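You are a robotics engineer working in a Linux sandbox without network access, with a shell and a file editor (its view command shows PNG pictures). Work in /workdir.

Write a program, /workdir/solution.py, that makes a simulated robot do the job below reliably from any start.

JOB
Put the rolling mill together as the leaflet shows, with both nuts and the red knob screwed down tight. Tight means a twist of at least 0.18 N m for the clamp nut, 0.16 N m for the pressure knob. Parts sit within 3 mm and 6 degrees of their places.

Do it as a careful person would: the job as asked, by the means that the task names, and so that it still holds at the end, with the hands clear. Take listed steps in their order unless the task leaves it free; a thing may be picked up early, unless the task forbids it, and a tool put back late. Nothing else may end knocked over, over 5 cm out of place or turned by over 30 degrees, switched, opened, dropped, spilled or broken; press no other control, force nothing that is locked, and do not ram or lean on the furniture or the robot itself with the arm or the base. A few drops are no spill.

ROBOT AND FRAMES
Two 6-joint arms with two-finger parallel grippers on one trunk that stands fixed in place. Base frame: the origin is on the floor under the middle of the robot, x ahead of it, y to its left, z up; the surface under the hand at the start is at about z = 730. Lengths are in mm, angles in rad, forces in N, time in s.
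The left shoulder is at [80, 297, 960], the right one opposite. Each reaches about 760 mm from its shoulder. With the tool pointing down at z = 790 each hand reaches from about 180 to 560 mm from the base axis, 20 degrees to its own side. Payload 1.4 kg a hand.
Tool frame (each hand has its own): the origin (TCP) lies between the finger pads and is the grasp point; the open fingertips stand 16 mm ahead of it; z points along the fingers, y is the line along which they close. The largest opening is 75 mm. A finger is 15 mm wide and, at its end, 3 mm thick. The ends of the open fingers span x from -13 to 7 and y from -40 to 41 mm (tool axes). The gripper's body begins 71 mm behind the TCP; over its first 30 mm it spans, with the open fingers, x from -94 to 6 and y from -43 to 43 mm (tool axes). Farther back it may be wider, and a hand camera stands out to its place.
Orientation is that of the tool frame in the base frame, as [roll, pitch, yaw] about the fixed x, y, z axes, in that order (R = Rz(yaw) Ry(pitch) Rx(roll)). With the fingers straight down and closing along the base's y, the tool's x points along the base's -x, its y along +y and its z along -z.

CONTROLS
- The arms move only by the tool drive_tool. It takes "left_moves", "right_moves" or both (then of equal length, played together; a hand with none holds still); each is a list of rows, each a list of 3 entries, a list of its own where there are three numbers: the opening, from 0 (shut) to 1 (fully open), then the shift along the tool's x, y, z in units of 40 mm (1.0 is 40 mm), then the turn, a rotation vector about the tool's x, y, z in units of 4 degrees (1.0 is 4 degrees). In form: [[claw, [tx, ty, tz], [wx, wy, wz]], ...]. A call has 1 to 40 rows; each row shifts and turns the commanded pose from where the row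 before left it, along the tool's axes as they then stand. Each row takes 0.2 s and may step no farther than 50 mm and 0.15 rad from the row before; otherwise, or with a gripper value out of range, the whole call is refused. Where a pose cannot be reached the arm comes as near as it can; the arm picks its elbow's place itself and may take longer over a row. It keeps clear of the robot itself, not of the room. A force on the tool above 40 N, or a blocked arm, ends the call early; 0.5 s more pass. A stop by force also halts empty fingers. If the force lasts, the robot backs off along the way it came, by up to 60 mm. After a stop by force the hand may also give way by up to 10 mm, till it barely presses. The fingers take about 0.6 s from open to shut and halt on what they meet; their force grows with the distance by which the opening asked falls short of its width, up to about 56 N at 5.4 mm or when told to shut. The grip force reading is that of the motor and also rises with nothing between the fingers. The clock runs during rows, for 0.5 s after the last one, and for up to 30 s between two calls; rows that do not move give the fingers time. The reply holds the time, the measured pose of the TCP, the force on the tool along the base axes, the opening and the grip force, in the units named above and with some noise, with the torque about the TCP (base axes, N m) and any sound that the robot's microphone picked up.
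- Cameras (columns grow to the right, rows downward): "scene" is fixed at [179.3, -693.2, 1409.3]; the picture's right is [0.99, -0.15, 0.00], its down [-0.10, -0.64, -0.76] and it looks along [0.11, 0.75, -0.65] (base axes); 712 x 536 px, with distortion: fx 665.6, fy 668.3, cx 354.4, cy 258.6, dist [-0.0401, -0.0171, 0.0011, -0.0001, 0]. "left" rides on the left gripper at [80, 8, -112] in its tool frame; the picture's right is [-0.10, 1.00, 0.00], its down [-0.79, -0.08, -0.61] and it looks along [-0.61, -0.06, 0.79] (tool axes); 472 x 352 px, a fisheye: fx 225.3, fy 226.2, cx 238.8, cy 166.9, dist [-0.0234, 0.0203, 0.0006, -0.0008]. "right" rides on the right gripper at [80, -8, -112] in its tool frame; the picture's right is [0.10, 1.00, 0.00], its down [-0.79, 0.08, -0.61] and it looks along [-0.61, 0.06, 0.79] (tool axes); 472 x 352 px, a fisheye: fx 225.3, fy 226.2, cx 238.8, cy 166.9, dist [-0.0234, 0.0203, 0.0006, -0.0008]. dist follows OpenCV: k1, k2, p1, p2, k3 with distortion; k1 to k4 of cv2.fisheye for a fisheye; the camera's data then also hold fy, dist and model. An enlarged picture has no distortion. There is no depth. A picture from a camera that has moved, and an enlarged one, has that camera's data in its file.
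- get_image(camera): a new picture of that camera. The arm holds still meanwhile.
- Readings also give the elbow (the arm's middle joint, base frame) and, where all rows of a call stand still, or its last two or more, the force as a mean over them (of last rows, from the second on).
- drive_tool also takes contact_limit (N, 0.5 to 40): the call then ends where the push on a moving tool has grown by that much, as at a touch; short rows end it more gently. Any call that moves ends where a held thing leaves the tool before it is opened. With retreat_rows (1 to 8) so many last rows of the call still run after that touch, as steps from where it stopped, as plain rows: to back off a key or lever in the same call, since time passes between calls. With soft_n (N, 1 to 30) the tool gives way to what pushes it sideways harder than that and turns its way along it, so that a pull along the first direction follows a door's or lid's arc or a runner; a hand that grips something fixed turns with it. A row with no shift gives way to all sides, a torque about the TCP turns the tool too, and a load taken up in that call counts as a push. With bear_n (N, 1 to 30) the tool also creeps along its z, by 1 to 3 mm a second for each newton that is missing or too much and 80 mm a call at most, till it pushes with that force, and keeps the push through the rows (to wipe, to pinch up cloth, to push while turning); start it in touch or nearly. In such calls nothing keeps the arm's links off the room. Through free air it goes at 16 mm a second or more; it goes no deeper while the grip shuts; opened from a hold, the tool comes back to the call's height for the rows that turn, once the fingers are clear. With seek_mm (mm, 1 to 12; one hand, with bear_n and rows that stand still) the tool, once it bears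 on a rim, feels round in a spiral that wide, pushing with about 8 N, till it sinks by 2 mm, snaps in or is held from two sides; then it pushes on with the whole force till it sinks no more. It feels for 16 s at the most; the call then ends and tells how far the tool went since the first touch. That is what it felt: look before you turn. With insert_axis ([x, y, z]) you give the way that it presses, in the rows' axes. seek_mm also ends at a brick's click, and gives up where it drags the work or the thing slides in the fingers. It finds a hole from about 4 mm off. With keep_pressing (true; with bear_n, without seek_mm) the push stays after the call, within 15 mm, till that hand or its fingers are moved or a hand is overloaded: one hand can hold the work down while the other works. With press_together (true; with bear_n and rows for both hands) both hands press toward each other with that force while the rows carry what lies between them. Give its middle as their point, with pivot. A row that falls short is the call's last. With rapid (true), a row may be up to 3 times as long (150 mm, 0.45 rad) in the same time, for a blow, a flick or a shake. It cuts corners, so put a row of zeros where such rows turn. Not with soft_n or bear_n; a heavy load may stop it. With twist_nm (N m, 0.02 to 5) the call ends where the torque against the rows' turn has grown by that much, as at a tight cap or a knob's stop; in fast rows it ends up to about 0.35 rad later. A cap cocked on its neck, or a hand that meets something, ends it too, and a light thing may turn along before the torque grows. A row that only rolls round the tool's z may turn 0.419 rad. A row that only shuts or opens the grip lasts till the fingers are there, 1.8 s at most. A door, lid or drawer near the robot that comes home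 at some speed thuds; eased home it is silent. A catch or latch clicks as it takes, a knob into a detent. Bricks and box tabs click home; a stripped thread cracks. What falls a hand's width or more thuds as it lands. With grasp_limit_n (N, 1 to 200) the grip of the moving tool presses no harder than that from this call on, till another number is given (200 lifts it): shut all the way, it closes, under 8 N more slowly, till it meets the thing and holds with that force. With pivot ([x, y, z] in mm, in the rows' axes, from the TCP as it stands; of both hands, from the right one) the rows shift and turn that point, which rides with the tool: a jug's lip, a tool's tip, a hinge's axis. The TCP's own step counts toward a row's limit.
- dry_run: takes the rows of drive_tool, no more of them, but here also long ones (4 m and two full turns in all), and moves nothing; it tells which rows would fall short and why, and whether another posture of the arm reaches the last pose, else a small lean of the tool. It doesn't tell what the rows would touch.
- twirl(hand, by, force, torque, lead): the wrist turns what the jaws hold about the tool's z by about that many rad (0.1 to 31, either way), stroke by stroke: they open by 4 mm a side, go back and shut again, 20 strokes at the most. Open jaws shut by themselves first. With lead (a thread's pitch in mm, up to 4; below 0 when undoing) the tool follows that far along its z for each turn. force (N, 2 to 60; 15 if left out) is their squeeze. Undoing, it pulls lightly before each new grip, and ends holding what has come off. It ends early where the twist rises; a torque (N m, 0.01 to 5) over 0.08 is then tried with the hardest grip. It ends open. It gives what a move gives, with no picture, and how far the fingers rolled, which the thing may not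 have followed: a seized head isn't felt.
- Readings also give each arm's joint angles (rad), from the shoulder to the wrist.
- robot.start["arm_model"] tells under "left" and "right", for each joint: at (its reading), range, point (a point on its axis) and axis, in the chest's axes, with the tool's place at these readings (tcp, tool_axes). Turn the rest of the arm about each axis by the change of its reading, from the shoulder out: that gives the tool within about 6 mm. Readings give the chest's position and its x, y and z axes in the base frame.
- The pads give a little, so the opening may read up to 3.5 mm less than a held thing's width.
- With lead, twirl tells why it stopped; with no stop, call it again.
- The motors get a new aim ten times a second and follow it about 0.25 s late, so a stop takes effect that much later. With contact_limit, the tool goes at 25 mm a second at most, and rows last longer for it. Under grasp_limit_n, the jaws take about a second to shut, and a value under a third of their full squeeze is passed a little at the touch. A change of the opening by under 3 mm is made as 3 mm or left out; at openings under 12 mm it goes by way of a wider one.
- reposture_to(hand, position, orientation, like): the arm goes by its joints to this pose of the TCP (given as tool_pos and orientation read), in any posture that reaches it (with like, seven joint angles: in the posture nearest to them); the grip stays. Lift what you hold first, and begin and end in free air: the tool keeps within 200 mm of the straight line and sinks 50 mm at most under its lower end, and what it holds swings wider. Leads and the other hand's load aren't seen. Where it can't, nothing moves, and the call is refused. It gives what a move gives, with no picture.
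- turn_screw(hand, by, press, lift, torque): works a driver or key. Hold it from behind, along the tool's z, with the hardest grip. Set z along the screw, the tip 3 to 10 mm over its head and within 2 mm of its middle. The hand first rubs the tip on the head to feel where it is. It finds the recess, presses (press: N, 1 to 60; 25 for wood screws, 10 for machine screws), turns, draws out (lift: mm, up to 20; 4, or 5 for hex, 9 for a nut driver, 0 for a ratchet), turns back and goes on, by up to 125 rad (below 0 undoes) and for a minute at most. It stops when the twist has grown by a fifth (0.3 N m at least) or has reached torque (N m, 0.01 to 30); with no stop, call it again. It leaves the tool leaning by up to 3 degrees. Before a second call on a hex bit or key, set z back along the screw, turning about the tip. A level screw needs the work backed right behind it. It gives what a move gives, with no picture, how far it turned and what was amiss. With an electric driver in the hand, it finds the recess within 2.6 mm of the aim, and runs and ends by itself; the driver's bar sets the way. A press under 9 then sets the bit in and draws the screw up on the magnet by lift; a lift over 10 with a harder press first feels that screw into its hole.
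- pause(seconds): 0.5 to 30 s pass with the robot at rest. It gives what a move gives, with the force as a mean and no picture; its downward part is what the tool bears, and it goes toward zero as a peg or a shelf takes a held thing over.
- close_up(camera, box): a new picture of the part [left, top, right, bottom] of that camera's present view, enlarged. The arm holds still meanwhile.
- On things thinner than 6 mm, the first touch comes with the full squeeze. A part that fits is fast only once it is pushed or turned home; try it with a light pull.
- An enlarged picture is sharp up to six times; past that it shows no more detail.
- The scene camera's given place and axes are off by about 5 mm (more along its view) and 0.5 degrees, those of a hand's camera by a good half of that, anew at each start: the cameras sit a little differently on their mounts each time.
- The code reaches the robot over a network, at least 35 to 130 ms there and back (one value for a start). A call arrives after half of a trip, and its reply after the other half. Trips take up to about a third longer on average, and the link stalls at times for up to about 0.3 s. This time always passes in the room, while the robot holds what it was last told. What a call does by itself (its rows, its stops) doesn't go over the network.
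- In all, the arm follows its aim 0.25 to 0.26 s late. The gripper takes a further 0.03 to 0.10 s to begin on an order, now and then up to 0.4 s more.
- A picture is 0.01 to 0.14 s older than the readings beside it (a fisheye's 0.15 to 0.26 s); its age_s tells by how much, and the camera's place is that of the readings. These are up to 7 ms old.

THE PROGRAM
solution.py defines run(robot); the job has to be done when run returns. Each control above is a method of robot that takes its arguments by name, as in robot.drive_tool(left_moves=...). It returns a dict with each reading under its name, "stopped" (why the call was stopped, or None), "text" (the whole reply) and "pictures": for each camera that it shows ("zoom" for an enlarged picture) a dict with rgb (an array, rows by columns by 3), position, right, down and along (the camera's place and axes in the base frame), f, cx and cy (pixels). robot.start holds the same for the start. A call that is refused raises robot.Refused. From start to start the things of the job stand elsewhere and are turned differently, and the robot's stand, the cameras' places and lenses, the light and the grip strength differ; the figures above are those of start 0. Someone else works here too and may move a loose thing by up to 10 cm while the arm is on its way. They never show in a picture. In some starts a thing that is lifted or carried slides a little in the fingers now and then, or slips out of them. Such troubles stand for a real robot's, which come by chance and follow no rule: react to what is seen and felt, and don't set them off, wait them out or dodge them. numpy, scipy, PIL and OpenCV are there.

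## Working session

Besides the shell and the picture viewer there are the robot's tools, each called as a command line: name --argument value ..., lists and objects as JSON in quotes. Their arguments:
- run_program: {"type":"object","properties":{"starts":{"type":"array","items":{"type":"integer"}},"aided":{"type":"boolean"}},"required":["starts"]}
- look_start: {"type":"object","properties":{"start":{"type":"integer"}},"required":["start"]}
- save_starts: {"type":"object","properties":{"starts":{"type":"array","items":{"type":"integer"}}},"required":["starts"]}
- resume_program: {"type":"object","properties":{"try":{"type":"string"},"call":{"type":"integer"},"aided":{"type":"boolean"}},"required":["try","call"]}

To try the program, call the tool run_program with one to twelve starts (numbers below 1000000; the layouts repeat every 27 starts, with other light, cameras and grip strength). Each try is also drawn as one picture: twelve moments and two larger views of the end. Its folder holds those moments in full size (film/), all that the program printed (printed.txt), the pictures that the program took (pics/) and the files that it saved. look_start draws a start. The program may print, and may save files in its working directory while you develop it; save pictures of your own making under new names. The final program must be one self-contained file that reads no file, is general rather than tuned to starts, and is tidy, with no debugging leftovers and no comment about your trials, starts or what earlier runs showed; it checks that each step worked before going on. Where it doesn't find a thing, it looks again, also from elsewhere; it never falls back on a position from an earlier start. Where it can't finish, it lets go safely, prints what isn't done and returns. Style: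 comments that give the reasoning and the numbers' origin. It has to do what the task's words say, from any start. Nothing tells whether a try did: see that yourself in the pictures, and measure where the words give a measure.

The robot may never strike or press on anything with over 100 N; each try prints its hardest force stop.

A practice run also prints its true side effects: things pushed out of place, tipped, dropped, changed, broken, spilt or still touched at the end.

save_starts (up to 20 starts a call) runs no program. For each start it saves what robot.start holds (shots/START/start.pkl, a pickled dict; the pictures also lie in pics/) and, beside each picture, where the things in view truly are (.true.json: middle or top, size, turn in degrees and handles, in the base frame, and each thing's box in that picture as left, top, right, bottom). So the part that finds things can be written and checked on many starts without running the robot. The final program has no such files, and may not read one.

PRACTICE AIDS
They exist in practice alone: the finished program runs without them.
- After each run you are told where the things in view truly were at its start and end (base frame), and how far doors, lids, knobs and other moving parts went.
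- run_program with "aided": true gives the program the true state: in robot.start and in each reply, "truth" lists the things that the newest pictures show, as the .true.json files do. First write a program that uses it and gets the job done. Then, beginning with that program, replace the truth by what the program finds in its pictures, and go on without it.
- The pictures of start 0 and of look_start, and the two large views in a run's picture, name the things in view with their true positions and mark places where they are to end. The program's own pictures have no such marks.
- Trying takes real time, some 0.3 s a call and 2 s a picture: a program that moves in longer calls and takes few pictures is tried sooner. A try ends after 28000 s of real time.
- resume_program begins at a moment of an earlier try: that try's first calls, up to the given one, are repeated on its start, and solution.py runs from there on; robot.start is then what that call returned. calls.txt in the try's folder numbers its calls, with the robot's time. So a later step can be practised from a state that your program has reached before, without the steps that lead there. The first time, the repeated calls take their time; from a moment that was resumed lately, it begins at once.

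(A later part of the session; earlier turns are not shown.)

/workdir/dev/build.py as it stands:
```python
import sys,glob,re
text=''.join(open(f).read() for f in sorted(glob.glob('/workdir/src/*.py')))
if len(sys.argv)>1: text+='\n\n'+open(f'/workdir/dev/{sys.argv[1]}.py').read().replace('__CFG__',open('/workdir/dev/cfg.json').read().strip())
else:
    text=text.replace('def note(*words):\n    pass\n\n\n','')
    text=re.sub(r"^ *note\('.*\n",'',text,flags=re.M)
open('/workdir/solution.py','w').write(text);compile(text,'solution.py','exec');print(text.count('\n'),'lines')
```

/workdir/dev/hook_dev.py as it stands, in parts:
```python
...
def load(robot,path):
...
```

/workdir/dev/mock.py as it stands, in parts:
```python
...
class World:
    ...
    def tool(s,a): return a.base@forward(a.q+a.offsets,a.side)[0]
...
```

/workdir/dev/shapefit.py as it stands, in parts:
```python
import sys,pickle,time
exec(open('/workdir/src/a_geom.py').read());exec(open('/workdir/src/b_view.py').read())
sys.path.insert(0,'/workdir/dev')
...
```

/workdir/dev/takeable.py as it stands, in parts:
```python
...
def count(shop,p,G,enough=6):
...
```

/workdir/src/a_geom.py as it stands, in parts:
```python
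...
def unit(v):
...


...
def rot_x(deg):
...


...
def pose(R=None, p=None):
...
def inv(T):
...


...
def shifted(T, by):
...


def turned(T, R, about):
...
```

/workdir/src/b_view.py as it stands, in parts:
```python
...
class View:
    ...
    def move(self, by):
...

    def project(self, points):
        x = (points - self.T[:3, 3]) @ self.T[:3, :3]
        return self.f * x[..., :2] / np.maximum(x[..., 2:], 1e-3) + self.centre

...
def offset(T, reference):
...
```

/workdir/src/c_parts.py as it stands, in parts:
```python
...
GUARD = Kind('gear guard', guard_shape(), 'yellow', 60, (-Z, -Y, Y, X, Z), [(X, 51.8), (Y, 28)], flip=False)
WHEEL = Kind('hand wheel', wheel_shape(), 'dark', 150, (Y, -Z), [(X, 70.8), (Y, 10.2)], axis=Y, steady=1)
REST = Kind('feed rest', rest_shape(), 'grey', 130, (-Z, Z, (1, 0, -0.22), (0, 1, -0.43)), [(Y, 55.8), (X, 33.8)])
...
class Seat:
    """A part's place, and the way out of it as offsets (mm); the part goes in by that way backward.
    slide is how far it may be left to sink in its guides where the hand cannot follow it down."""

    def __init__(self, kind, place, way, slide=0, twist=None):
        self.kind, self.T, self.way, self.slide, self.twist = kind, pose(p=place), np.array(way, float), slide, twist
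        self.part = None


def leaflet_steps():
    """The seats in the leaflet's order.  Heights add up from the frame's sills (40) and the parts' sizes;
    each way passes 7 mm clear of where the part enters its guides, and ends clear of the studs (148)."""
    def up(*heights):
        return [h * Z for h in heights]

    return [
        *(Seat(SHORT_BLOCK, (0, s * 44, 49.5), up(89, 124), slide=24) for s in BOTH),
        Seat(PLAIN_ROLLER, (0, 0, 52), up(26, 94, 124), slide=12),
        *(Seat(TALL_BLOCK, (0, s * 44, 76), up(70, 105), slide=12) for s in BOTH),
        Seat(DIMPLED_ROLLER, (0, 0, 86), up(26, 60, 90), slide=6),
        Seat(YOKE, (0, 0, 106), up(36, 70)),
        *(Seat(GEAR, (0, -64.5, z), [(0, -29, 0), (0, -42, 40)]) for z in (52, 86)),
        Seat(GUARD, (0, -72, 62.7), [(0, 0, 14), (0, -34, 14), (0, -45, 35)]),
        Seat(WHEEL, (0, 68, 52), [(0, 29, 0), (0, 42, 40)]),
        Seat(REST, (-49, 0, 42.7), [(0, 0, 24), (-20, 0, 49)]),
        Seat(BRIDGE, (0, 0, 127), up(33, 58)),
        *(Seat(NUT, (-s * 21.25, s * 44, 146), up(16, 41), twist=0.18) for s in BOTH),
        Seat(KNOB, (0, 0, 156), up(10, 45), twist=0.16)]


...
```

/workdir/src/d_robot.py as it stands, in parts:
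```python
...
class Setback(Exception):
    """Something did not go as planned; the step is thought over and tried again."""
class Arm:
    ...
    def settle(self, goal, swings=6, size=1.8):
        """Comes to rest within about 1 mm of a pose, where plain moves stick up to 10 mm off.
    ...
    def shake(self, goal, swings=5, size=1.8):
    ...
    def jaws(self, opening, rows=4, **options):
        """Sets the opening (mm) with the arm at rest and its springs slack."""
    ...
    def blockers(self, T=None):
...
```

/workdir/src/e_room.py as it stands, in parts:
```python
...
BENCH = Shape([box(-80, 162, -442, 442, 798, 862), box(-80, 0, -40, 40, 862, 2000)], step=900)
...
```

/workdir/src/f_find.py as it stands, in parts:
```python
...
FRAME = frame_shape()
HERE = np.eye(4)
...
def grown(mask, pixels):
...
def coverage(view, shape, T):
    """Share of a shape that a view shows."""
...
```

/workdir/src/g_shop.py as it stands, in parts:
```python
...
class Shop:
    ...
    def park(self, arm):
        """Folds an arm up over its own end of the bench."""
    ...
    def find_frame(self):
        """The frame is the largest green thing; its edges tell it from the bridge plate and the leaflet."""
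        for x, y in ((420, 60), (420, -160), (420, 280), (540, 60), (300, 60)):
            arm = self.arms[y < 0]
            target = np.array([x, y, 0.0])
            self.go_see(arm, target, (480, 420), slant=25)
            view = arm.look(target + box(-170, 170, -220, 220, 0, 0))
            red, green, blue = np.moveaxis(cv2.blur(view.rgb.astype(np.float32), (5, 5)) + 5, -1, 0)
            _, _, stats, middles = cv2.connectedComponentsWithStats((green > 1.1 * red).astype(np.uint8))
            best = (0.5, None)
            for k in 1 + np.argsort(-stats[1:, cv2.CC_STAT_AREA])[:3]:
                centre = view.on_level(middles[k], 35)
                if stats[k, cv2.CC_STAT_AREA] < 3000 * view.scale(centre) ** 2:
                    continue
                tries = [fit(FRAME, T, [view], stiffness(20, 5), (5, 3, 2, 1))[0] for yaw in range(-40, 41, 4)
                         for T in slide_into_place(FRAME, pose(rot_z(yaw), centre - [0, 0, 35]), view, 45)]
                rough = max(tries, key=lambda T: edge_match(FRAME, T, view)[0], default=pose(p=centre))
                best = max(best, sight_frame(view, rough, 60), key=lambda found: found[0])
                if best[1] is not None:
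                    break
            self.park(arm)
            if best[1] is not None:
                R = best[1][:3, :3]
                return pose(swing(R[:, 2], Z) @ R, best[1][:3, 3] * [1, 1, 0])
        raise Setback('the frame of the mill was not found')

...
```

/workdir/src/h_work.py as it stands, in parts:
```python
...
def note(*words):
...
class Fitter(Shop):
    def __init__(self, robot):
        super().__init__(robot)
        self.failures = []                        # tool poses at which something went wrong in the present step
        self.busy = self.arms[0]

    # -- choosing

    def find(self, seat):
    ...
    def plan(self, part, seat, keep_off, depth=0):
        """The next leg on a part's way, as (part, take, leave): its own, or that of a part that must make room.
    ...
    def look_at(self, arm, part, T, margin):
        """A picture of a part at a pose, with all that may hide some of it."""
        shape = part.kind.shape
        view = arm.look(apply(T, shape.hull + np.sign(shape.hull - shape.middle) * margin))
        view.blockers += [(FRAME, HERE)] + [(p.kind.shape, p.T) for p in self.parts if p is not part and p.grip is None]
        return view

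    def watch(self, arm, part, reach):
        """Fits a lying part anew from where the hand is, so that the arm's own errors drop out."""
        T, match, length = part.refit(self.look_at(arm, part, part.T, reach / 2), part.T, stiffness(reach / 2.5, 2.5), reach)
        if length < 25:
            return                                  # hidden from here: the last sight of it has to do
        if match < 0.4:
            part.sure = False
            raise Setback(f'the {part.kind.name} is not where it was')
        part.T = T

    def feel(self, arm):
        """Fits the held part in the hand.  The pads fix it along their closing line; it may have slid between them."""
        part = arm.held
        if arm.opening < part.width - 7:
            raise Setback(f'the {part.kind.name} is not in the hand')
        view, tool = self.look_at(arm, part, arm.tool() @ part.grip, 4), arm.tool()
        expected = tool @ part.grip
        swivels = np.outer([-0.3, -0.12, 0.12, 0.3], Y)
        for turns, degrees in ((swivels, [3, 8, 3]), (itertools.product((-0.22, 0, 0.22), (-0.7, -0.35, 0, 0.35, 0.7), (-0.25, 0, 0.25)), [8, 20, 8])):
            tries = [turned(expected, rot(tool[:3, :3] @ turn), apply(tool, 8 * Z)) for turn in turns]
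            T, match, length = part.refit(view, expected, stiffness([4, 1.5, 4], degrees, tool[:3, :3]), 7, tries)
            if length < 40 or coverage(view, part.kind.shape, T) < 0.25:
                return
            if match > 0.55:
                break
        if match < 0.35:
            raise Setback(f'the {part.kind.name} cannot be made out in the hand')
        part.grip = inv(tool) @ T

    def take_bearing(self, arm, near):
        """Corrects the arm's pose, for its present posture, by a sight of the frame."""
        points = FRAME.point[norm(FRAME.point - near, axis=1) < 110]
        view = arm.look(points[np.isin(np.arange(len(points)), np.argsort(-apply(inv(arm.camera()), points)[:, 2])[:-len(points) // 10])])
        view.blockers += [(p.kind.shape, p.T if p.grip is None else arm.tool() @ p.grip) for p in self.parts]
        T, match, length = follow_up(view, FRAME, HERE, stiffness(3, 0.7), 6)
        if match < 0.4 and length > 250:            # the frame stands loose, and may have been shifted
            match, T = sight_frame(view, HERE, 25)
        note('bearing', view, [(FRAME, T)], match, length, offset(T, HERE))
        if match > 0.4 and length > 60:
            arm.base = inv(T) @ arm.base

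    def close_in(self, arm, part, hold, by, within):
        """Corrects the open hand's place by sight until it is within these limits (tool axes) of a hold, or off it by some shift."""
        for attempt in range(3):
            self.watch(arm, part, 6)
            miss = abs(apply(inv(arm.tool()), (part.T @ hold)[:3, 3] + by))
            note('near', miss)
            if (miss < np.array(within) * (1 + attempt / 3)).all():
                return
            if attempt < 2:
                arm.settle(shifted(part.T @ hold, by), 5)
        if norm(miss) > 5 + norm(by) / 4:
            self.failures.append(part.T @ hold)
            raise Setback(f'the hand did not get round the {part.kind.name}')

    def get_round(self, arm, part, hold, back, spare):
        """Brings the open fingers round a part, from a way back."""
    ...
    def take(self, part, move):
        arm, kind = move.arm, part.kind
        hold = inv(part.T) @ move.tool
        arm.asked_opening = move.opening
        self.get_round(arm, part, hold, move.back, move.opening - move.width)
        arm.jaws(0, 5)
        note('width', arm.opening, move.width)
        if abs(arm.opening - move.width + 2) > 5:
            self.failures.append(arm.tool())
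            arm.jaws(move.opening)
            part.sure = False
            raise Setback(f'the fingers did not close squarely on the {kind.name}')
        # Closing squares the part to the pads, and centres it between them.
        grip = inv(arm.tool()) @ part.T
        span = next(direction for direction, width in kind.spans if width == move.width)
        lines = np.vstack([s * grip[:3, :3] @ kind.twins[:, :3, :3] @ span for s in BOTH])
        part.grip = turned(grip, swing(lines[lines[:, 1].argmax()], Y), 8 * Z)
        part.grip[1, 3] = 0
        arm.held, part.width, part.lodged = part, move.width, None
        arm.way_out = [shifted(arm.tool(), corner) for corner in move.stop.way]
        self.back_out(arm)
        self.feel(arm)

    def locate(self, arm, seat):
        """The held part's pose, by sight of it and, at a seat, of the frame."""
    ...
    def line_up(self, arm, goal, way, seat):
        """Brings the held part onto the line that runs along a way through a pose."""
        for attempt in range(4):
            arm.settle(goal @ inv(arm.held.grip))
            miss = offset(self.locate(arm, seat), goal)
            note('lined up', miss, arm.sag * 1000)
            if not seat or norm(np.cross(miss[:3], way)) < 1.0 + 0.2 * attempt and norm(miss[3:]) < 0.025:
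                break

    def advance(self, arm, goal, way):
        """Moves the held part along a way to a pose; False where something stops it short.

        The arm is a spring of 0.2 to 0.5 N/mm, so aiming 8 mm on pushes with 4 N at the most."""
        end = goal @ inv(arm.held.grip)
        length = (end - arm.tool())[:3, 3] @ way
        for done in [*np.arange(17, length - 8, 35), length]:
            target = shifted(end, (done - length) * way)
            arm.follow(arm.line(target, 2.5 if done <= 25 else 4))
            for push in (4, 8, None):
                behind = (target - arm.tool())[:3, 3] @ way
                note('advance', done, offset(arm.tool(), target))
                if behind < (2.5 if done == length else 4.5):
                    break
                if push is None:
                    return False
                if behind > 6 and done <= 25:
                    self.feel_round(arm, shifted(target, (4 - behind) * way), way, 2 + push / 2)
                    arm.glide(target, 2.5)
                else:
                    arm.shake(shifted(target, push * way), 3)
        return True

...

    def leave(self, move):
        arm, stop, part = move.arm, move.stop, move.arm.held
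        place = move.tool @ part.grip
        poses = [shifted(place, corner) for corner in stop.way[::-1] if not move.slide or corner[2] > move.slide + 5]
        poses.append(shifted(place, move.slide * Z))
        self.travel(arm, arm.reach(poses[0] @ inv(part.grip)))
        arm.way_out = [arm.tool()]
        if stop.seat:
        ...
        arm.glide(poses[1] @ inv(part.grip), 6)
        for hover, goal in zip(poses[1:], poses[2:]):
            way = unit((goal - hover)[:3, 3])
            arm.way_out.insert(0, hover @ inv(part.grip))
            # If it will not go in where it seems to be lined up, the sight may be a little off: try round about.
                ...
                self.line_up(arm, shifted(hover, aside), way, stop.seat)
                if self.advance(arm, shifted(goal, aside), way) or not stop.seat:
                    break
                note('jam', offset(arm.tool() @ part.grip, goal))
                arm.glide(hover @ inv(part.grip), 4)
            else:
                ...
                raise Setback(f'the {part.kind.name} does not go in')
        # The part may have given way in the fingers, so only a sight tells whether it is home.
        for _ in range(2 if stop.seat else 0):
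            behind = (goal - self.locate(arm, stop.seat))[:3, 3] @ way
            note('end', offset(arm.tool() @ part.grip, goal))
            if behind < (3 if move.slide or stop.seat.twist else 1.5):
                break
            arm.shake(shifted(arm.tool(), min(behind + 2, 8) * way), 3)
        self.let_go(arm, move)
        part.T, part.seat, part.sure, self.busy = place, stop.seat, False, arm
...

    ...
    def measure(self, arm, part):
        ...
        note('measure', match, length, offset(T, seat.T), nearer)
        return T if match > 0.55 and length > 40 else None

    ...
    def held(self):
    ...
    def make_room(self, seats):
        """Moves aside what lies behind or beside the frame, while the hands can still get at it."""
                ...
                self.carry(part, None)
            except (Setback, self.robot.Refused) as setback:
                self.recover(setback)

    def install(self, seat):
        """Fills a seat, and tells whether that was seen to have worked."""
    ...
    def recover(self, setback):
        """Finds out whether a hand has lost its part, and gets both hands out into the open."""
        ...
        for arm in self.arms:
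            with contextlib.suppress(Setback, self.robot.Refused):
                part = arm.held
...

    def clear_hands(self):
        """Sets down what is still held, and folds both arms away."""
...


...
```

View /workdir/view/a.png

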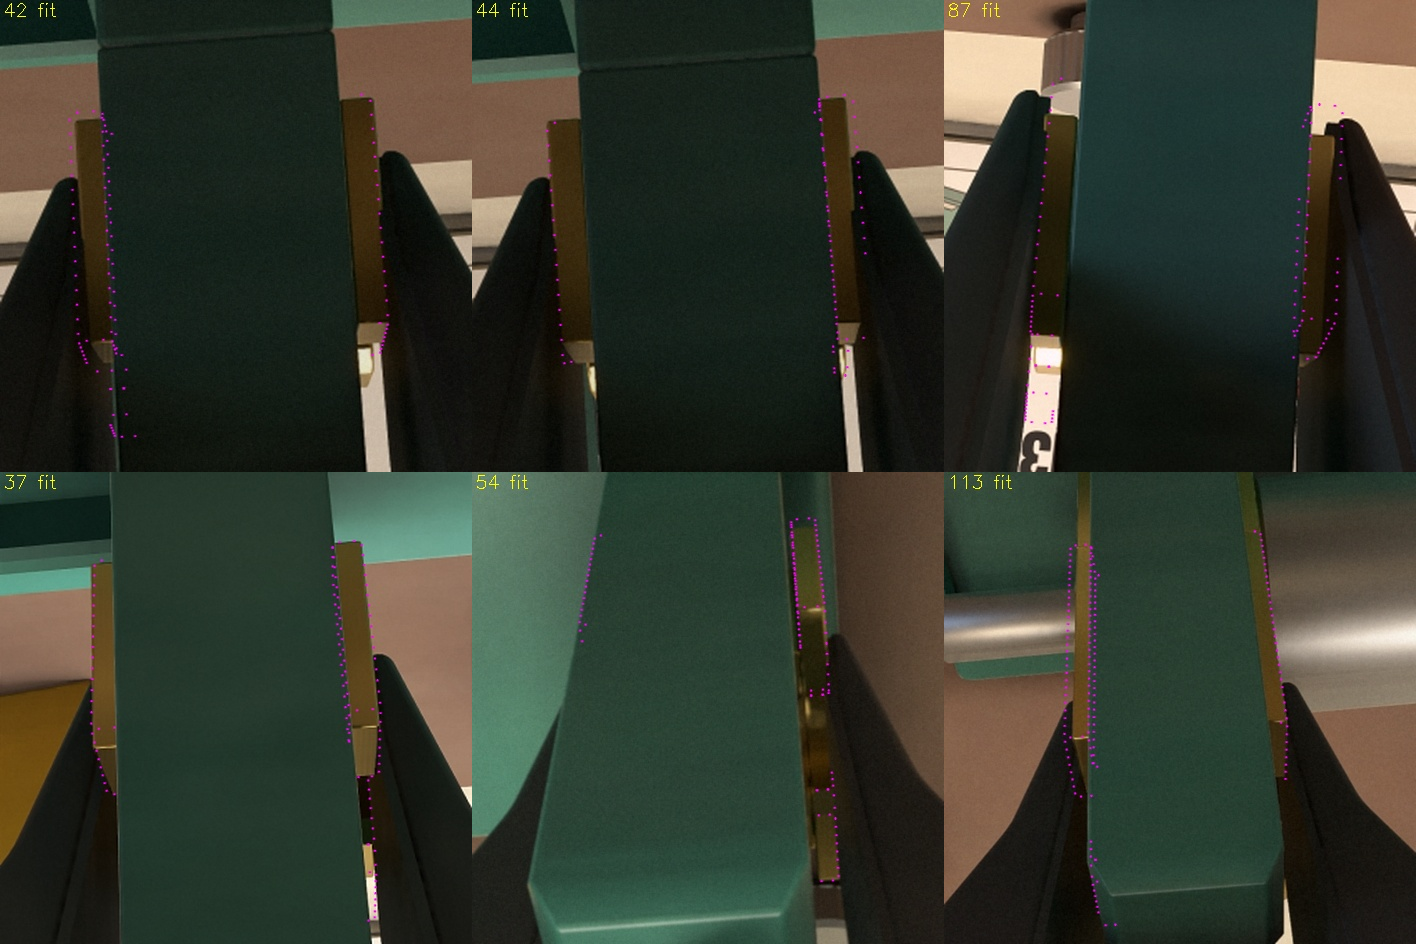

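```bash
cd /workdir && python - <<'EOF'
def sub(f,a,b,n=1):
    s=open(f).read();assert s.count(a)==n,(f,a,s.count(a));open(f,'w').write(s.replace(a,b))
H='src/h_work.py';G='src/g_shop.py';V='src/b_view.py';C='src/c_parts.py'
sub(V,'''    def project(self, points):
''','''    def greens(self):
        """Where green paint shows: its green is 1.3 to 1.7 times its red, that of steel about 0.9 times."""
        red, green, _ = np.moveaxis(cv2.blur(self.rgb.astype(np.float32), (3, 3)) + 5, -1, 0)
        return green > 1.15 * red

    def project(self, points):
''')
sub(G,'''            red, green, blue = np.moveaxis(cv2.blur(view.rgb.astype(np.float32), (5, 5)) + 5, -1, 0)
            _, _, stats, middles = cv2.connectedComponentsWithStats((green > 1.1 * red).astype(np.uint8))
''','''            _, _, stats, middles = cv2.connectedComponentsWithStats(grown(view.greens(), 1).astype(np.uint8))
''')
sub(H,'''        view.blockers += [(FRAME, HERE)] + [(p.kind.shape, p.T) for p in self.parts if p is not part and p.grip is None]
        return view
''','''        view.blockers += [(FRAME, HERE), (BENCH, arm.base)]
        view.blockers += [(p.kind.shape, p.T) for p in self.parts if p is not part and p.grip is None]
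        if part.kind.colour != 'green':
            # Edges of the frame run close beside the part's own, and would draw the fit to them.
            view.slopes = [slope * ~grown(view.greens(), -2)[..., None] for slope in view.slopes]
        return view
''')
sub(H,'''coverage(view, part.kind.shape, T) < 0.25''','''coverage(view, part.kind.shape, T) < 0.3''')
sub(H,'''        view.blockers += [(p.kind.shape, p.T if p.grip is None else arm.tool() @ p.grip) for p in self.parts]
''','''        view.blockers += [(p.kind.shape, p.T if p.grip is None else arm.tool() @ p.grip) for p in self.parts]
        view.blockers.append((BENCH, arm.base))
''')
sub(H,'''        if match < 0.4:
            part.sure = False
            raise Setback(f'the {part.kind.name} is not where it was')
''','''        if match < 0.4:
            raise Setback(f'the {part.kind.name} is not where it was')
''')
sub(H,'''            self.failures.append(part.T @ hold)
            raise Setback(f'the hand did not get round''','''            raise Setback(f'the hand did not get round''')
sub(H,'''        self.get_round(arm, part, hold, move.back, move.opening - move.width)
        arm.jaws(0, 5)
        note('width', arm.opening, move.width)
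        if abs(arm.opening - move.width + 2) > 5:
            self.failures.append(arm.tool())
            arm.jaws(move.opening)
            part.sure = False
            raise Setback(f'the fingers did not close squarely on the {kind.name}')
''','''        try:
            self.get_round(arm, part, hold, move.back, move.opening - move.width)
            arm.jaws(0, 5)
            note('width', arm.opening, move.width)
            if abs(arm.opening - move.width + 2) > 5:
                arm.jaws(move.opening)
                raise Setback(f'the fingers did not close squarely on the {kind.name}')
        except Setback:
            self.failures.append(move.tool)
            part.sure = False
            raise
''')
sub(H,'''        """Brings the held part onto the line that runs along a way through a pose."""
        for attempt in range(4):
            arm.settle(goal @ inv(arm.held.grip))
            miss = offset(self.locate(arm, seat), goal)
''','''        """Brings the held part's leading end onto the line along which it goes on from a pose."""
        nose = pose(p=way * (arm.held.kind.shape.hull @ way).max())
        for attempt in range(4):
            arm.settle(goal @ inv(arm.held.grip))
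            miss = offset(self.locate(arm, seat) @ nose, goal @ nose)
''')
sub(H,'''so aiming 8 mm on pushes with 4 N at the most."""''','''so aiming 12 mm on pushes with 6 N at the most."""''')
sub(H,'''for push in (4, 8, None):''','''for push in (4, 8, 12, None):''')
sub(H,'''                if behind > 6 and done <= 25:''','''                if behind > 6 and done <= 25 and push < 12:''')
sub(H,'''    def leave(self, move):
        arm, stop, part = move.arm, move.stop, move.arm.held
        place = move.tool @ part.grip
        poses = [shifted(place, corner) for corner in stop.way[::-1] if not move.slide or corner[2] > move.slide + 5]
        poses.append(shifted(place, move.slide * Z))
''','''    def press_home(self, move, goal, way):
        """The part may have given way in the fingers, so only a sight tells whether it is home; False if far from it."""
        arm, seat = move.arm, move.stop.seat
        # What goes in from above sinks the last of the way by itself; what goes onto a shaft stays where it is left.
        within = 3 if move.slide or seat.twist else 1.5 if way[2] < -0.5 else 0.8
        for attempt in range(3):
            behind = (goal - self.locate(arm, seat))[:3, 3] @ way
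            note('end', offset(arm.tool() @ arm.held.grip, goal))
            if behind < within or attempt == 2:
                return behind < 5
            arm.shake(shifted(arm.tool(), min(behind + within, 8) * way), 3)

    def leave(self, move):
        arm, stop, part = move.arm, move.stop, move.arm.held
        place = move.tool @ part.grip
        corners = [corner for corner in stop.way[::-1] if not move.slide or corner[2] > move.slide + 5] + [move.slide * Z]
        entering = stop.seat.lean @ place if stop.seat else place
        poses = [shifted(entering, corner) for corner in corners[:-1]] + [shifted(place, corners[-1])]
''')
sub(H,'''        for hover, goal in zip(poses[1:], poses[2:]):
            way = unit((goal - hover)[:3, 3])
''','''        for hover, goal, way in zip(poses[1:], poses[2:], map(unit, np.diff(corners[1:], axis=0))):
''')
sub(H,'''                if self.advance(arm, shifted(goal, aside), way) or not stop.seat:
                    break
''','''                there = self.advance(arm, shifted(goal, aside), way)
                if not stop.seat or there and (goal is not poses[-1] or self.press_home(move, goal, way)):
                    break
''')
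sub(H,'''        # The part may have given way in the fingers, so only a sight tells whether it is home.
        for _ in range(2 if stop.seat else 0):
            behind = (goal - self.locate(arm, stop.seat))[:3, 3] @ way
            note('end', offset(arm.tool() @ part.grip, goal))
            if behind < (3 if move.slide or stop.seat.twist else 1.5):
                break
            arm.shake(shifted(arm.tool(), min(behind + 2, 8) * way), 3)
''','')
sub(H,'''return T if match > 0.55 and length > 40 else None''','''return T if match > 0.55 and length > 40 and abs(nearer) < 7 else None''')
sub(H,'''- 1) < 2.2 \\''','''- 1.2) < 2 \\''')
sub(C,'''    slide is how far it may be left to sink in its guides where the hand cannot follow it down."""

    def __init__(self, kind, place, way, slide=0, twist=None):
        self.kind, self.T, self.way, self.slide, self.twist = kind, pose(p=place), np.array(way, float), slide, twist
''','''    slide is how far it may be left to sink in its guides where the hand cannot follow it down;
    lean is by how many degrees it is tipped toward the gear side, about its foot, until it comes down."""

    def __init__(self, kind, place, way, slide=0, lean=0, twist=None):
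        self.kind, self.T, self.way, self.slide, self.twist = kind, pose(p=place), np.array(way, float), slide, twist
        self.lean = turned(np.eye(4), rot_x(lean), place + kind.shape.low * Z)
''')
sub(C,'''        Seat(GUARD, (0, -72, 62.7), [(0, 0, 14), (0, -34, 14), (0, -45, 35)]),
        Seat(WHEEL, (0, 68, 52),''','''        # Upright, the guard's top would pass the yoke by only 1.4 mm.
        Seat(GUARD, (0, -72, 62.7), [(0, 0, 17), (0, -34, 17), (0, -45, 38)], lean=4),
        Seat(WHEEL, (0, 67.7, 52),''')
EOF
python - <<'EOF'
import json
d=json.load(open('/workdir/shots/0/pics/000_scene.true.json'))
print(type(d), d.keys() if isinstance(d,dict) else len(d))
for t in (d if isinstance(d,list) else d['things'])[:4]: print(t)
EOF
cat dev/mock.py | head -80; cat dev/mockall.sh
```

```text
<class 'dict'> dict_keys(['time_s', 'things'])
{'name': 'short bearing block', 'centre': [379.0, 435.0, 739.0], 'size': [24.0, 36.0, 19.0], 'yaw': 74.0, 'tilt': 0, 'foot_top_z': [730.0, 749.0]}
{'name': 'short bearing block', 'centre': [263.0, 124.0, 748.0], 'size': [24.0, 36.0, 19.0], 'yaw': -77.0, 'tilt': 0, 'foot_top_z': [739.0, 758.0], 'box': [317, 227, 344, 250]}
{'name': 'tall bearing block', 'centre': [517.0, 433.0, 742.0], 'size': [24.0, 36.0, 34.0], 'yaw': 61.0, 'tilt': 90, 'foot_top_z': [730.0, 754.0], 'box': [428, 122, 450, 132]}
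{'name': 'tall bearing block', 'centre': [503.0, 149.0, 756.0], 'size': [24.0, 36.0, 34.0], 'yaw': -61.0, 'tilt': 0, 'foot_top_z': [739.0, 773.0], 'box': [459, 196, 487, 227]}
"""Offline smoke test: ideal sight, backlash joints, no contact.  python dev/mock.py RUN [first] [fault]"""
import sys;sys.path.insert(0,'/workdir/dev')
import lib,types,traceback
from st import *
G=lib.__dict__
class World:
    Refused=RuntimeError
    def __init__(s): s.clock=0;s.calls=0
    def reply(s,stopped=None):
        r=dict(stopped=stopped,text='the commanded pose is now the measured one' if stopped else '',clock=s.clock)
        for a in s.A.values():
            T=forward(a.q,a.side)[0];n=a.name
            r.update({n+'_tool_pos':T[:3,3].tolist(),n+'_orientation':[math.atan2(T[2,1],T[2,2]),-math.asin(T[2,0]),math.atan2(T[1,0],T[0,0])],n+'_width':a.w,n+'_joint angles':[0]*7,n+'_ft_torque':[0,0,0],n+'_force':[0,0,0]})
        return r
    def tool(s,a): return a.base@forward(a.q+a.offsets,a.side)[0]
    def drive_tool(s,left_moves=None,right_moves=None,twist_nm=None,**k):
        a=s.A['left' if left_moves else 'right'];rows=left_moves or right_moves;s.calls+=1;assert len(rows)<=40;had=a.held
        for claw,t,w in rows:
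            assert norm(t)*40<=50 and np.radians(4*norm(w))<=.15 and 0<=claw<=1
            a.cmd=a.cmd@pose(rot(np.radians(4*np.array(w))),40*np.array(t));s.clock+=.2
            q=backward(a.cmd,a.side);assert np.isfinite(q).all()
            if joint_room(q)<-.01: print('   OUT OF REACH',q)
            sag=EMPTY_SAG
            if had and a.held and claw*75<a.w and not(len(rows)==2 and claw==0):
                h=(a.base@forward(a.q+a.offsets+np.vstack([np.zeros(6),1e-4*np.eye(6)]),a.side)[0]@a.grip)[:,2,3];sag=sag+(h[1:]-h[0])/1e-4*9.81e-6*a.held.kind.grams/SPRING
            was=s.tool(a);a.q=np.clip(a.q,q-sag-FRICTION*.8,q-sag+FRICTION*.8);T=s.tool(a);w=claw*75
            if a.held and a.held.on is not None:
                a.held.turns-=rotvec(T[:3,:3]@was[:3,:3].T)[2]/6.283;a.held.T=shifted(a.held.on.T,-min(a.held.turns,6)*a.held.kind.pitch*Z)
                if a.held.turns>6 and twist_nm: a.cmd=forward(a.q,a.side)[0];return s.reply('the torque grew by the amount asked')
            elif a.held and w<a.w:
                a.held.T=T@a.grip
                if FAULT and s.rng.random()<FAULT and a.held.T[2,3]>60:
                    p=a.held;a.held=None;a.w=0;at=p.T[:3,3]*[1,1,0]
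                    if abs(at[:2]).max()<120: at[1]=np.sign(at[1])*170
                    p.T=shifted(p.kind.rests[0],at+ground_level(at)*Z);print('   DROP',p.kind.name,at.round());a.cmd=forward(a.q,a.side)[0];return s.reply('the held thing left the tool')
            if a.held and w>a.w+2:
                p=a.held;a.held=None
                for seat in SEATS:
                    if seat.kind is p.kind and p.on is None and norm(np.cross(p.T[:3,3]-seat.T[:3,3],unit(seat.way[0])))<4 and norm(p.T[:3,3]-seat.T[:3,3])<seat.slide+6:
                        p.T=seat.T
                        if seat.twist: p.on=seat;p.turns=0
                        break
            if not a.held and w<a.w:
                for p in s.parts:
                    line=apply(inv(p.T)@T,[(x,y,z) for x in(-14,-8,-3,1,5) for z in range(-8,15,2) if x>finger_cut(z)[0] for y in np.arange(-a.w/2,a.w/2,.25)]).reshape(-1,len(np.arange(-a.w/2,a.w/2,.25)),3)
                    inside=(p.kind.shape.distance(line.reshape(-1,3))<0).reshape(len(line),-1).any(0)
                    if inside.any():
                        i=np.flatnonzero(inside);width=(i[-1]-i[0])*.25
                        if w<width: a.held=p;a.w=width-1;p.T=p.T if p.on else shifted(p.T,-T[:3,1]*((i[-1]+i[0])/8-len(inside)/8));a.grip=inv(T)@p.T;break
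            if not a.held: a.w=w
        s.clock+=.6;return s.reply()
    def close_up(s,camera,box):
        a=s.A[camera];T=forward(a.q,a.side)[0]@a.given_mount;s.calls+=1
        return dict(pictures=dict(zoom=dict(rgb=np.zeros((472,472,3),np.uint8),right=T[:3,0],down=T[:3,1],along=T[:3,2],position=T[:3,3],f=100.,cx=236,cy=236)))
    def get_image(s,camera): return dict(s.reply(),**s.close_up(camera,None))
    def reposture_to(s,hand,position,orientation,like):
        a=s.A[hand];r,p,y=orientation;a.cmd=pose(rot(Z*y)@rot(Y*p)@rot(X*r),position);return s.reply()
    def pause(s,seconds): s.clock+=seconds;return s.reply()
def follow_up(view,shape,T,prior,reach,tries=()):
    if shape is FRAME: return HERE,.9,500
    near=[p for p in W.parts if p.kind.shape is shape and norm(p.T[:3,3]-T[:3,3])<reach+6]
    return (near[0].kind.nearest(near[0].T,T),.9,300) if near else (T,.1,300)
def search(views,kinds,known,wanted=lambda p:True):
    return [Guess(p.kind,p.T,.9,100) for p in W.parts if p.kind in kinds and wanted(p.T[:3,3]) and not any(a.held is p for a in W.A.values()) and all(sh is not p.kind.shape or norm(T[:3,3]-p.T[:3,3])>9 for sh,T in known)]
def note(tag,*w):
    if QUIET and tag=='route': return
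    if tag=='route': print('  ',w[0],' | '.join(tell(a)+' > '+tell(b) for a,b in w[1]))
    elif tag in('arc','jam') or os.environ.get('V') and tag in('measure','end','lined up','width','near','advance'): print('  ',tag,*w)
G.update(follow_up=follow_up,search=search,register=lambda v:None,refine=lambda g,v:g,weigh_pixels=lambda *a:None,likely_places=lambda *a:[],note=note)
import os;QUIET=os.environ.get('Q');run=sys.argv[1];first=int(sys.argv[2]) if len(sys.argv)>2 else 0;FAULT=float(sys.argv[3]) if len(sys.argv)>3 else 0
k0=min([int(f.split('state')[1][:-4]) for f in glob.glob(f'/workdir/runs/{run}/state*.pkl')],default=0)
shop,SEATS=state(run,k0);W=World();W.rng=np.random.default_rng(1);shop.robot=W
for seat in SEATS[:first]:
    if not seat.part: p=next(p for p in shop.loose() if p.kind is seat.kind);p.T=shifted(seat.T,-6*Z*(p.kind.pitch if seat.twist else 0));p.seat=seat;seat.part=p
W.parts=[types.SimpleNamespace(kind=p.kind,T=p.T,on=None) for p in shop.parts]
W.A={a.name:types.SimpleNamespace(name=a.name,side=a.side,q=a.q,cmd=a.aim,w=a.opening,held=None,base=a.base,offsets=a.offsets,given_mount=a.given_mount) for a in shop.arms}
for a in shop.arms: a.robot=W
if first==0 or os.environ.get('ROOM'): shop.make_room(SEATS);print('room',W.clock)
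for k,seat in enumerate(SEATS[:int(os.environ.get("LAST",15))+1]):
    if k>=first:
mkdir -p /workdir/mock; cd /workdir
echo "$@" | tr ' ' '\n' | xargs -P ${P:-2} -I{} sh -c 'OMP_NUM_THREADS=1 nice timeout 1500 python dev/mock.py {} > mock/{}.txt 2>&1'
```

```bash
cd /workdir && python - <<'EOF'
def sub(f,a,b,n=1):
    s=open(f).read();assert s.count(a)==n,(f,a,s.count(a));open(f,'w').write(s.replace(a,b))
H='src/h_work.py'
sub(H,'''        self.busy = self.arms[0]
''','''        self.busy = self.arms[0]
        # A picture that shows nothing of what is sought can leave a fit without data; that is one more setback.
        self.troubles = (Setback, robot.Refused, ArithmeticError, LookupError, ValueError, StopIteration, cv2.error)
''')
s=open(H).read();i=s.index('    def clear_hands(self):')
s=s[:i]+'''    def manages(self, action, *arguments):
        """Tries something up to three times, and tells whether it went through."""
        for _ in range(3):
            try:
                action(*arguments)
                return True
            except self.troubles as setback:
                self.recover(setback)
        return False

    def withdraw(self, arm):
        """Sets down what a hand still holds, and folds its arm away."""
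        if arm.held:
            self.leave(self.plan(arm.held, None, [])[2])
        self.park(arm)

    def clear_hands(self):
        for arm in self.arms:
            self.manages(self.withdraw, arm)


def run(robot):
    fitter, seats, done = Fitter(robot), leaflet_steps(), []
    if fitter.manages(fitter.get_bearings) and fitter.manages(fitter.survey):
        fitter.make_room(seats)
        done = list(itertools.takewhile(fitter.install, seats))
        # These only sit loosely on the outside, where the later steps may have shifted them.
        done = [seat for seat in done if seat.kind not in (GUARD, WHEEL, REST) or fitter.install(seat)]
    fitter.clear_hands()
    left = [seat.kind.name for seat in seats if seat not in done]
    print('Not done: ' + ', '.join(left) if left else 'The mill is together, and its nuts and knob are tight.')
'''
s=s.replace('except (Setback, self.robot.Refused) as setback','except self.troubles as setback').replace('contextlib.suppress(Setback, self.robot.Refused)','contextlib.suppress(*self.troubles)')
open(H,'w').write(s)
sub('dev/hook_dev.py',"    if tag=='route':","    if tag=='SETBACK' and not isinstance(w[0],Setback): print('CRASH',''.join(traceback.format_exception(w[0])))\n    if tag=='route':")
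EOF
tail -12 dev/mock.py; (Q=1 OMP_NUM_THREADS=1 timeout 560 python dev/mock.py 029_start1 > mock/a.txt 2>&1 &  Q=1 OMP_NUM_THREADS=1 timeout 560 python dev/mock.py 029_start12 7 > mock/b.txt 2>&1; wait); tail -30 mock/a.txt mock/b.txt
```

```text
W.A={a.name:types.SimpleNamespace(name=a.name,side=a.side,q=a.q,cmd=a.aim,w=a.opening,held=None,base=a.base,offsets=a.offsets,given_mount=a.given_mount) for a in shop.arms}
for a in shop.arms: a.robot=W
if first==0 or os.environ.get('ROOM'): shop.make_room(SEATS);print('room',W.clock)
for k,seat in enumerate(SEATS[:int(os.environ.get("LAST",15))+1]):
    if k>=first:
        t=time.process_time();c=W.clock;ok=shop.install(seat);print(k,seat.kind.name,'ok' if ok else 'FAILED','cpu %.0f sim %.0f'%(time.process_time()-t,W.clock-c),flush=True)
        if not ok:
            if any(a.held for a in shop.arms): sys.exit()
            p=min((p for p in shop.loose() if p.kind is seat.kind),key=lambda p:not p.sure);w=min(W.parts,key=lambda w:norm(w.T-p.T));w.T=p.T=seat.T;p.seat=seat;seat.part=p
for seat in SEATS[9:12]*("LAST" not in os.environ): print(shop.install(seat))
shop.clear_hands()
print('total sim',W.clock,'calls',W.calls)tail: option used in invalid context -- 3
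```

```bash
cd /workdir && paste -sd'|' mock/a.txt; paste -sd'|' mock/b.txt
```

```text
Traceback (most recent call last):|  File "/workdir/dev/mock.py", line 72, in <module>|    shop,SEATS=state(run,k0);W=World();W.rng=np.random.default_rng(1);shop.robot=W|               ~~~~~^^^^^^^^|  File "/workdir/dev/st.py", line 24, in state|    shop=Fitter(types.SimpleNamespace(start=start));seats=leaflet_steps()|  File "/workdir/src/h_work.py", line 21, in __init__|    self.troubles = (Setback, robot.Refused, ArithmeticError, LookupError, ValueError, StopIteration, cv2.error)|                              ^^^^^^^^^^^^^|AttributeError: 'types.SimpleNamespace' object has no attribute 'Refused'
Traceback (most recent call last):|  File "/workdir/dev/mock.py", line 72, in <module>|    shop,SEATS=state(run,k0);W=World();W.rng=np.random.default_rng(1);shop.robot=W|               ~~~~~^^^^^^^^|  File "/workdir/dev/st.py", line 24, in state|    shop=Fitter(types.SimpleNamespace(start=start));seats=leaflet_steps()|  File "/workdir/src/h_work.py", line 21, in __init__|    self.troubles = (Setback, robot.Refused, ArithmeticError, LookupError, ValueError, StopIteration, cv2.error)|                              ^^^^^^^^^^^^^|AttributeError: 'types.SimpleNamespace' object has no attribute 'Refused'
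```

```bash
cd /workdir && sed -i 's/types.SimpleNamespace(start=start)/types.SimpleNamespace(start=start,Refused=RuntimeError)/' dev/st.py && sed -i "s/^    if QUIET and tag=='route': return/    if tag=='SETBACK' and not isinstance(w[0],Setback): print('CRASH',''.join(traceback.format_exception(w[0])))\n&/" dev/mock.py; (Q=1 OMP_NUM_THREADS=1 timeout 560 python dev/mock.py 029_start1 > mock/a.txt 2>&1 &  Q=1 OMP_NUM_THREADS=1 timeout 560 python dev/mock.py 029_start12 7 > mock/b.txt 2>&1; wait); paste -sd'|' mock/a.txt; paste -sd'|' mock/b.txt
```

```text
room 0|0 short bearing block ok cpu 6 sim 53|1 short bearing block ok cpu 13 sim 109|2 plain roller ok cpu 4 sim 62|3 tall bearing block ok cpu 7 sim 57|4 tall bearing block ok cpu 4 sim 53|5 dimpled roller ok cpu 4 sim 60|6 pressure yoke ok cpu 2 sim 53|7 steel gear ok cpu 29 sim 55|8 steel gear ok cpu 6 sim 58|9 gear guard ok cpu 6 sim 62|10 hand wheel ok cpu 1 sim 64|11 feed rest ok cpu 45 sim 106|12 bridge plate ok cpu 1 sim 56|   arc left 240 0.0|13 clamp nut ok cpu 18 sim 231|   arc left 240 0.0|14 clamp nut ok cpu 9 sim 221|   arc left 232 0.0|15 pressure knob ok cpu 5 sim 230|True|True|True|total sim 1553.6000000001711 calls 767
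7 steel gear ok cpu 26 sim 46|8 steel gear ok cpu 40 sim 103|9 gear guard ok cpu 3 sim 73|10 hand wheel ok cpu 2 sim 54|11 feed rest ok cpu 6 sim 56|12 bridge plate ok cpu 1 sim 61|   arc left 192 14.999999999999996|13 clamp nut ok cpu 17 sim 227|   arc left 240 0.0|14 clamp nut ok cpu 4 sim 223|   arc left 200 14.999999999999996|15 pressure knob ok cpu 6 sim 238|True|True|True|total sim 1114.2000000000987 calls 532
```

```bash
cd /workdir && python dev/build.py hook_dev; df -h /workdir | tail -1; du -sh runs
```

```text
2482 lines
/dev/vda        252G  4.8G   77G   6% /
3.2G	runs
```

run_program --starts '[55,49,41,42]'

```text
start 55: the program ran to its end; ended at 2552 s after 1023 calls; force stops 0; side effects: none; picture: runs/030_start55/film.png
truly, at the start (base frame, mm): short bearing block middle [382.0, 393.0, 748.0], turned -81.0 degrees; short bearing block middle [433.0, -41.0, 748.0], turned 95.0 degrees; tall bearing block middle [227.0, 33.0, 756.0], turned 89.0 degrees; tall bearing block middle [444.0, 196.0, 756.0], turned 58.0 degrees; plain roller middle [201.0, 277.0, 756.0], turned 73.0 degrees; dimpled roller middle [311.0, 296.0, 756.0], turned -90.0 degrees; pressure yoke middle [532.0, -322.0, 743.0], turned 31.0 degrees; bridge plate middle [316.0, -163.0, 752.0], turned -90.0 degrees; steel gear middle [590.0, -138.0, 747.0], turned -64.0 degrees; steel gear middle [297.0, -53.0, 756.0], turned 52.0 degrees; gear guard middle [401.0, -218.0, 789.0], turned -90.0 degrees; hand wheel middle [518.0, -6.0, 745.0], turned -180.0 degrees; feed rest middle [232.0, 113.0, 770.0], turned 65.0 degrees; clamp nut middle [434.0, 138.0, 746.0], turned 42.0 degrees; clamp nut middle [530.0, 241.0, 737.0], turned 178.0 degrees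; pressure knob middle [432.0, -103.0, 752.0], turned 75.0 degrees
truly, at the end (base frame, mm): short bearing block middle [352.0, 128.0, 788.0], turned -90.0 degrees; short bearing block middle [352.0, 39.0, 788.0], turned 90.0 degrees; tall bearing block middle [352.0, 128.0, 815.0], turned 90.0 degrees; tall bearing block middle [351.0, 40.0, 815.0], turned 90.0 degrees; plain roller middle [352.0, 84.0, 791.0], turned -90.0 degrees; dimpled roller middle [352.0, 72.0, 825.0], turned -90.0 degrees; pressure yoke middle [352.0, 84.0, 845.0], turned 90.0 degrees; bridge plate middle [352.0, 83.0, 866.0], turned -90.0 degrees; steel gear middle [351.0, 19.0, 825.0], turned -90.0 degrees; steel gear middle [352.0, 20.0, 790.0], turned 90.0 degrees; gear guard middle [352.0, 12.0, 801.0], turned -90.0 degrees; hand wheel middle [353.0, 152.0, 790.0], turned -91.0 degrees; feed rest middle [303.0, 84.0, 782.0], turned -90.0 degrees; clamp nut middle [373.0, 40.0, 878.0], turned 162.0 degrees; clamp nut middle [331.0, 128.0, 878.0], turned -118.0 degrees; pressure knob middle [352.0, 83.0, 885.0], turned 162.0 degrees
the short bearing block is not where it was
final [True, True, True]

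start 49: the program ran to its end; ended at 2743 s after 1057 calls; force stops 0; side effects: none; picture: runs/030_start49/film.png
truly, at the start (base frame, mm): short bearing block middle [331.0, 349.0, 748.0], turned -54.0 degrees; short bearing block middle [249.0, 368.0, 744.0], turned 90.0 degrees; tall bearing block middle [430.0, 151.0, 756.0], turned 103.0 degrees; tall bearing block middle [446.0, 347.0, 756.0], turned 30.0 degrees; plain roller middle [243.0, 257.0, 756.0], turned -90.0 degrees; dimpled roller middle [201.0, 80.0, 756.0], turned -101.0 degrees; pressure yoke middle [239.0, -213.0, 752.0], turned -90.0 degrees; bridge plate middle [316.0, -213.0, 752.0], turned -90.0 degrees; steel gear middle [355.0, -379.0, 747.0], turned -168.0 degrees; steel gear middle [324.0, 128.0, 756.0], turned 178.0 degrees; gear guard middle [566.0, -153.0, 744.0], turned 10.0 degrees; hand wheel middle [464.0, 453.0, 740.0], turned 135.0 degrees; feed rest middle [552.0, 302.0, 761.0], turned -49.0 degrees; clamp nut middle [420.0, -344.0, 737.0], turned 75.0 degrees; clamp nut middle [495.0, -45.0, 746.0], turned 161.0 degrees; pressure knob middle [460.0, -118.0, 752.0], turned -95.0 degrees
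truly, at the end (base frame, mm): short bearing block middle [352.0, -10.0, 788.0], turned -90.0 degrees; short bearing block middle [353.0, 79.0, 788.0], turned 90.0 degrees; tall bearing block middle [352.0, 79.0, 815.0], turned 90.0 degrees; tall bearing block middle [352.0, -10.0, 815.0], turned 90.0 degrees; plain roller middle [353.0, 35.0, 791.0], turned -90.0 degrees; dimpled roller middle [352.0, 24.0, 825.0], turned -90.0 degrees; pressure yoke middle [352.0, 35.0, 845.0], turned -90.0 degrees; bridge plate middle [316.0, -213.0, 752.0], turned -90.0 degrees; steel gear middle [352.0, -37.0, 790.0], turned -90.0 degrees; steel gear middle [353.0, -29.0, 825.0], turned 90.0 degrees; gear guard middle [353.0, -38.0, 801.0], turned -90.0 degrees; hand wheel middle [353.0, 103.0, 790.0], turned -90.0 degrees; feed rest middle [229.0, -140.0, 770.0], turned -149.0 degrees; clamp nut middle [420.0, -344.0, 737.0], turned 75.0 degrees; clamp nut middle [495.0, -45.0, 746.0], turned 161.0 degrees; pressure knob middle [460.0, -118.0, 752.0], turned -95.0 degrees
the short bearing block is not where it was
the right arm was stopped: out of reach
the left arm was stopped: out of reach
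the right arm was stopped: out of reach
the left arm was stopped: out of reach
the right arm was stopped: out of reach
the hand did not get round the feed rest
the right arm was stopped: stopped in row 17 (right hand): the held thing left the tool; the commanded pose is now the measured one
the right arm was stopped: out of reach
the right arm was stopped: out of reach
the right arm was stopped: out of reach
the right arm was stopped: out of reach
the right arm was stopped: out of reach
the right arm was stopped: out of reach
FAILED 11

start 41: the program ran to its end; ended at 2739 s after 1171 calls; force stops 0; side effects: none; picture: runs/030_start41/film.png
truly, at the start (base frame, mm): short bearing block middle [510.0, 300.0, 748.0], turned -18.0 degrees; short bearing block middle [604.0, 258.0, 748.0], turned 110.0 degrees; tall bearing block middle [589.0, 74.0, 756.0], turned -171.0 degrees; tall bearing block middle [451.0, 97.0, 756.0], turned 83.0 degrees; plain roller middle [393.0, 207.0, 756.0], turned -90.0 degrees; dimpled roller middle [548.0, 177.0, 756.0], turned 149.0 degrees; pressure yoke middle [389.0, -263.0, 752.0], turned -90.0 degrees; bridge plate middle [466.0, -263.0, 752.0], turned -90.0 degrees; steel gear middle [397.0, -21.0, 756.0], turned -120.0 degrees; steel gear middle [330.0, -236.0, 747.0], turned 66.0 degrees; gear guard middle [735.0, -379.0, 749.0], turned -8.0 degrees; hand wheel middle [615.0, -86.0, 749.0], turned -12.0 degrees; feed rest middle [476.0, -160.0, 770.0], turned -129.0 degrees; clamp nut middle [664.0, -196.0, 741.0], turned 131.0 degrees; clamp nut middle [373.0, -176.0, 746.0], turned 65.0 degrees; pressure knob middle [662.0, -244.0, 748.0], turned -12.0 degrees
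truly, at the end (base frame, mm): short bearing block middle [503.0, 28.0, 788.0], turned -91.0 degrees; short bearing block middle [502.0, -61.0, 788.0], turned 89.0 degrees; tall bearing block middle [503.0, 28.0, 815.0], turned -91.0 degrees; tall bearing block middle [502.0, -60.0, 815.0], turned 89.0 degrees; plain roller middle [503.0, -17.0, 791.0], turned -90.0 degrees; dimpled roller middle [502.0, -27.0, 825.0], turned -91.0 degrees; pressure yoke middle [502.0, -17.0, 845.0], turned -91.0 degrees; bridge plate middle [502.0, -16.0, 866.0], turned -91.0 degrees; steel gear middle [502.0, -81.0, 790.0], turned -90.0 degrees; steel gear middle [502.0, -81.0, 825.0], turned -91.0 degrees; gear guard middle [502.0, -88.0, 801.0], turned -91.0 degrees; hand wheel middle [503.0, 51.0, 790.0], turned -90.0 degrees; feed rest middle [454.0, -16.0, 782.0], turned 90.0 degrees; clamp nut middle [482.0, 28.0, 878.0], turned 142.0 degrees; clamp nut middle [523.0, -60.0, 878.0], turned 42.0 degrees; pressure knob middle [662.0, -244.0, 748.0], turned -12.0 degrees
the left arm was stopped: stopped in row 6 (left hand): the held thing left the tool; the commanded pose is now the measured one
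the left arm was stopped: stopped in row 9 (left hand): the held thing left the tool; the commanded pose is now the measured one
no way to take the pressure knob was found
no way to take the pressure knob was found
no way to take the pressure knob was found
no way to take the pressure knob was found
no way to take the pressure knob was found
no way to take the pressure knob was found
no way to take the pressure knob was found
no way to take the pressure knob was found
FAILED 15
final [True, True, True]

start 42: the program ran to its end; ended at 6116 s after 2286 calls; force stops 0; side effects: none; picture: runs/030_start42/film.png
truly, at the start (base frame, mm): short bearing block middle [463.0, 532.0, 739.0], turned 24.0 degrees; short bearing block middle [587.0, 186.0, 748.0], turned 34.0 degrees; tall bearing block middle [525.0, 306.0, 756.0], turned 43.0 degrees; tall bearing block middle [580.0, 337.0, 756.0], turned 133.0 degrees; plain roller middle [377.0, 270.0, 756.0], turned -94.0 degrees; dimpled roller middle [411.0, 455.0, 756.0], turned 1.0 degrees; pressure yoke middle [372.0, -8.0, 752.0], turned -93.0 degrees; bridge plate middle [466.0, -63.0, 752.0], turned -90.0 degrees; steel gear middle [386.0, -128.0, 756.0], turned 168.0 degrees; steel gear middle [534.0, -84.0, 756.0], turned -60.0 degrees; gear guard middle [484.0, 50.0, 789.0], turned 163.0 degrees; hand wheel middle [693.0, 486.0, 740.0], turned 73.0 degrees; feed rest middle [551.0, 523.0, 761.0], turned 180.0 degrees; clamp nut middle [387.0, 126.0, 746.0], turned 100.0 degrees; clamp nut middle [697.0, 169.0, 737.0], turned -176.0 degrees; pressure knob middle [682.0, -101.0, 743.0], turned -13.0 degrees
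truly, at the end (base frame, mm): 
the hand did not get round the clamp nut
the left arm cannot follow a straight line there
no hand wheel was found
no hand wheel was found
no hand wheel was found
the left arm was stopped: stopped in row 7 (left hand): the held thing left the tool; the commanded pose is now the measured one
no way to take the clamp nut was found
no way to take the clamp nut was found
no way to take the clamp nut was found
no way to take the clamp nut was found
no way to take the clamp nut was found
no way to take the clamp nut was found
no way to take the clamp nut was found
FAILED 14
the hand did not get round the pressure knob
the left arm was stopped: stopped in row 8 (left hand): the held thing left the tool; the commanded pose is now the measured one
the pressure knob is not where it was
final [True, True, True]
```

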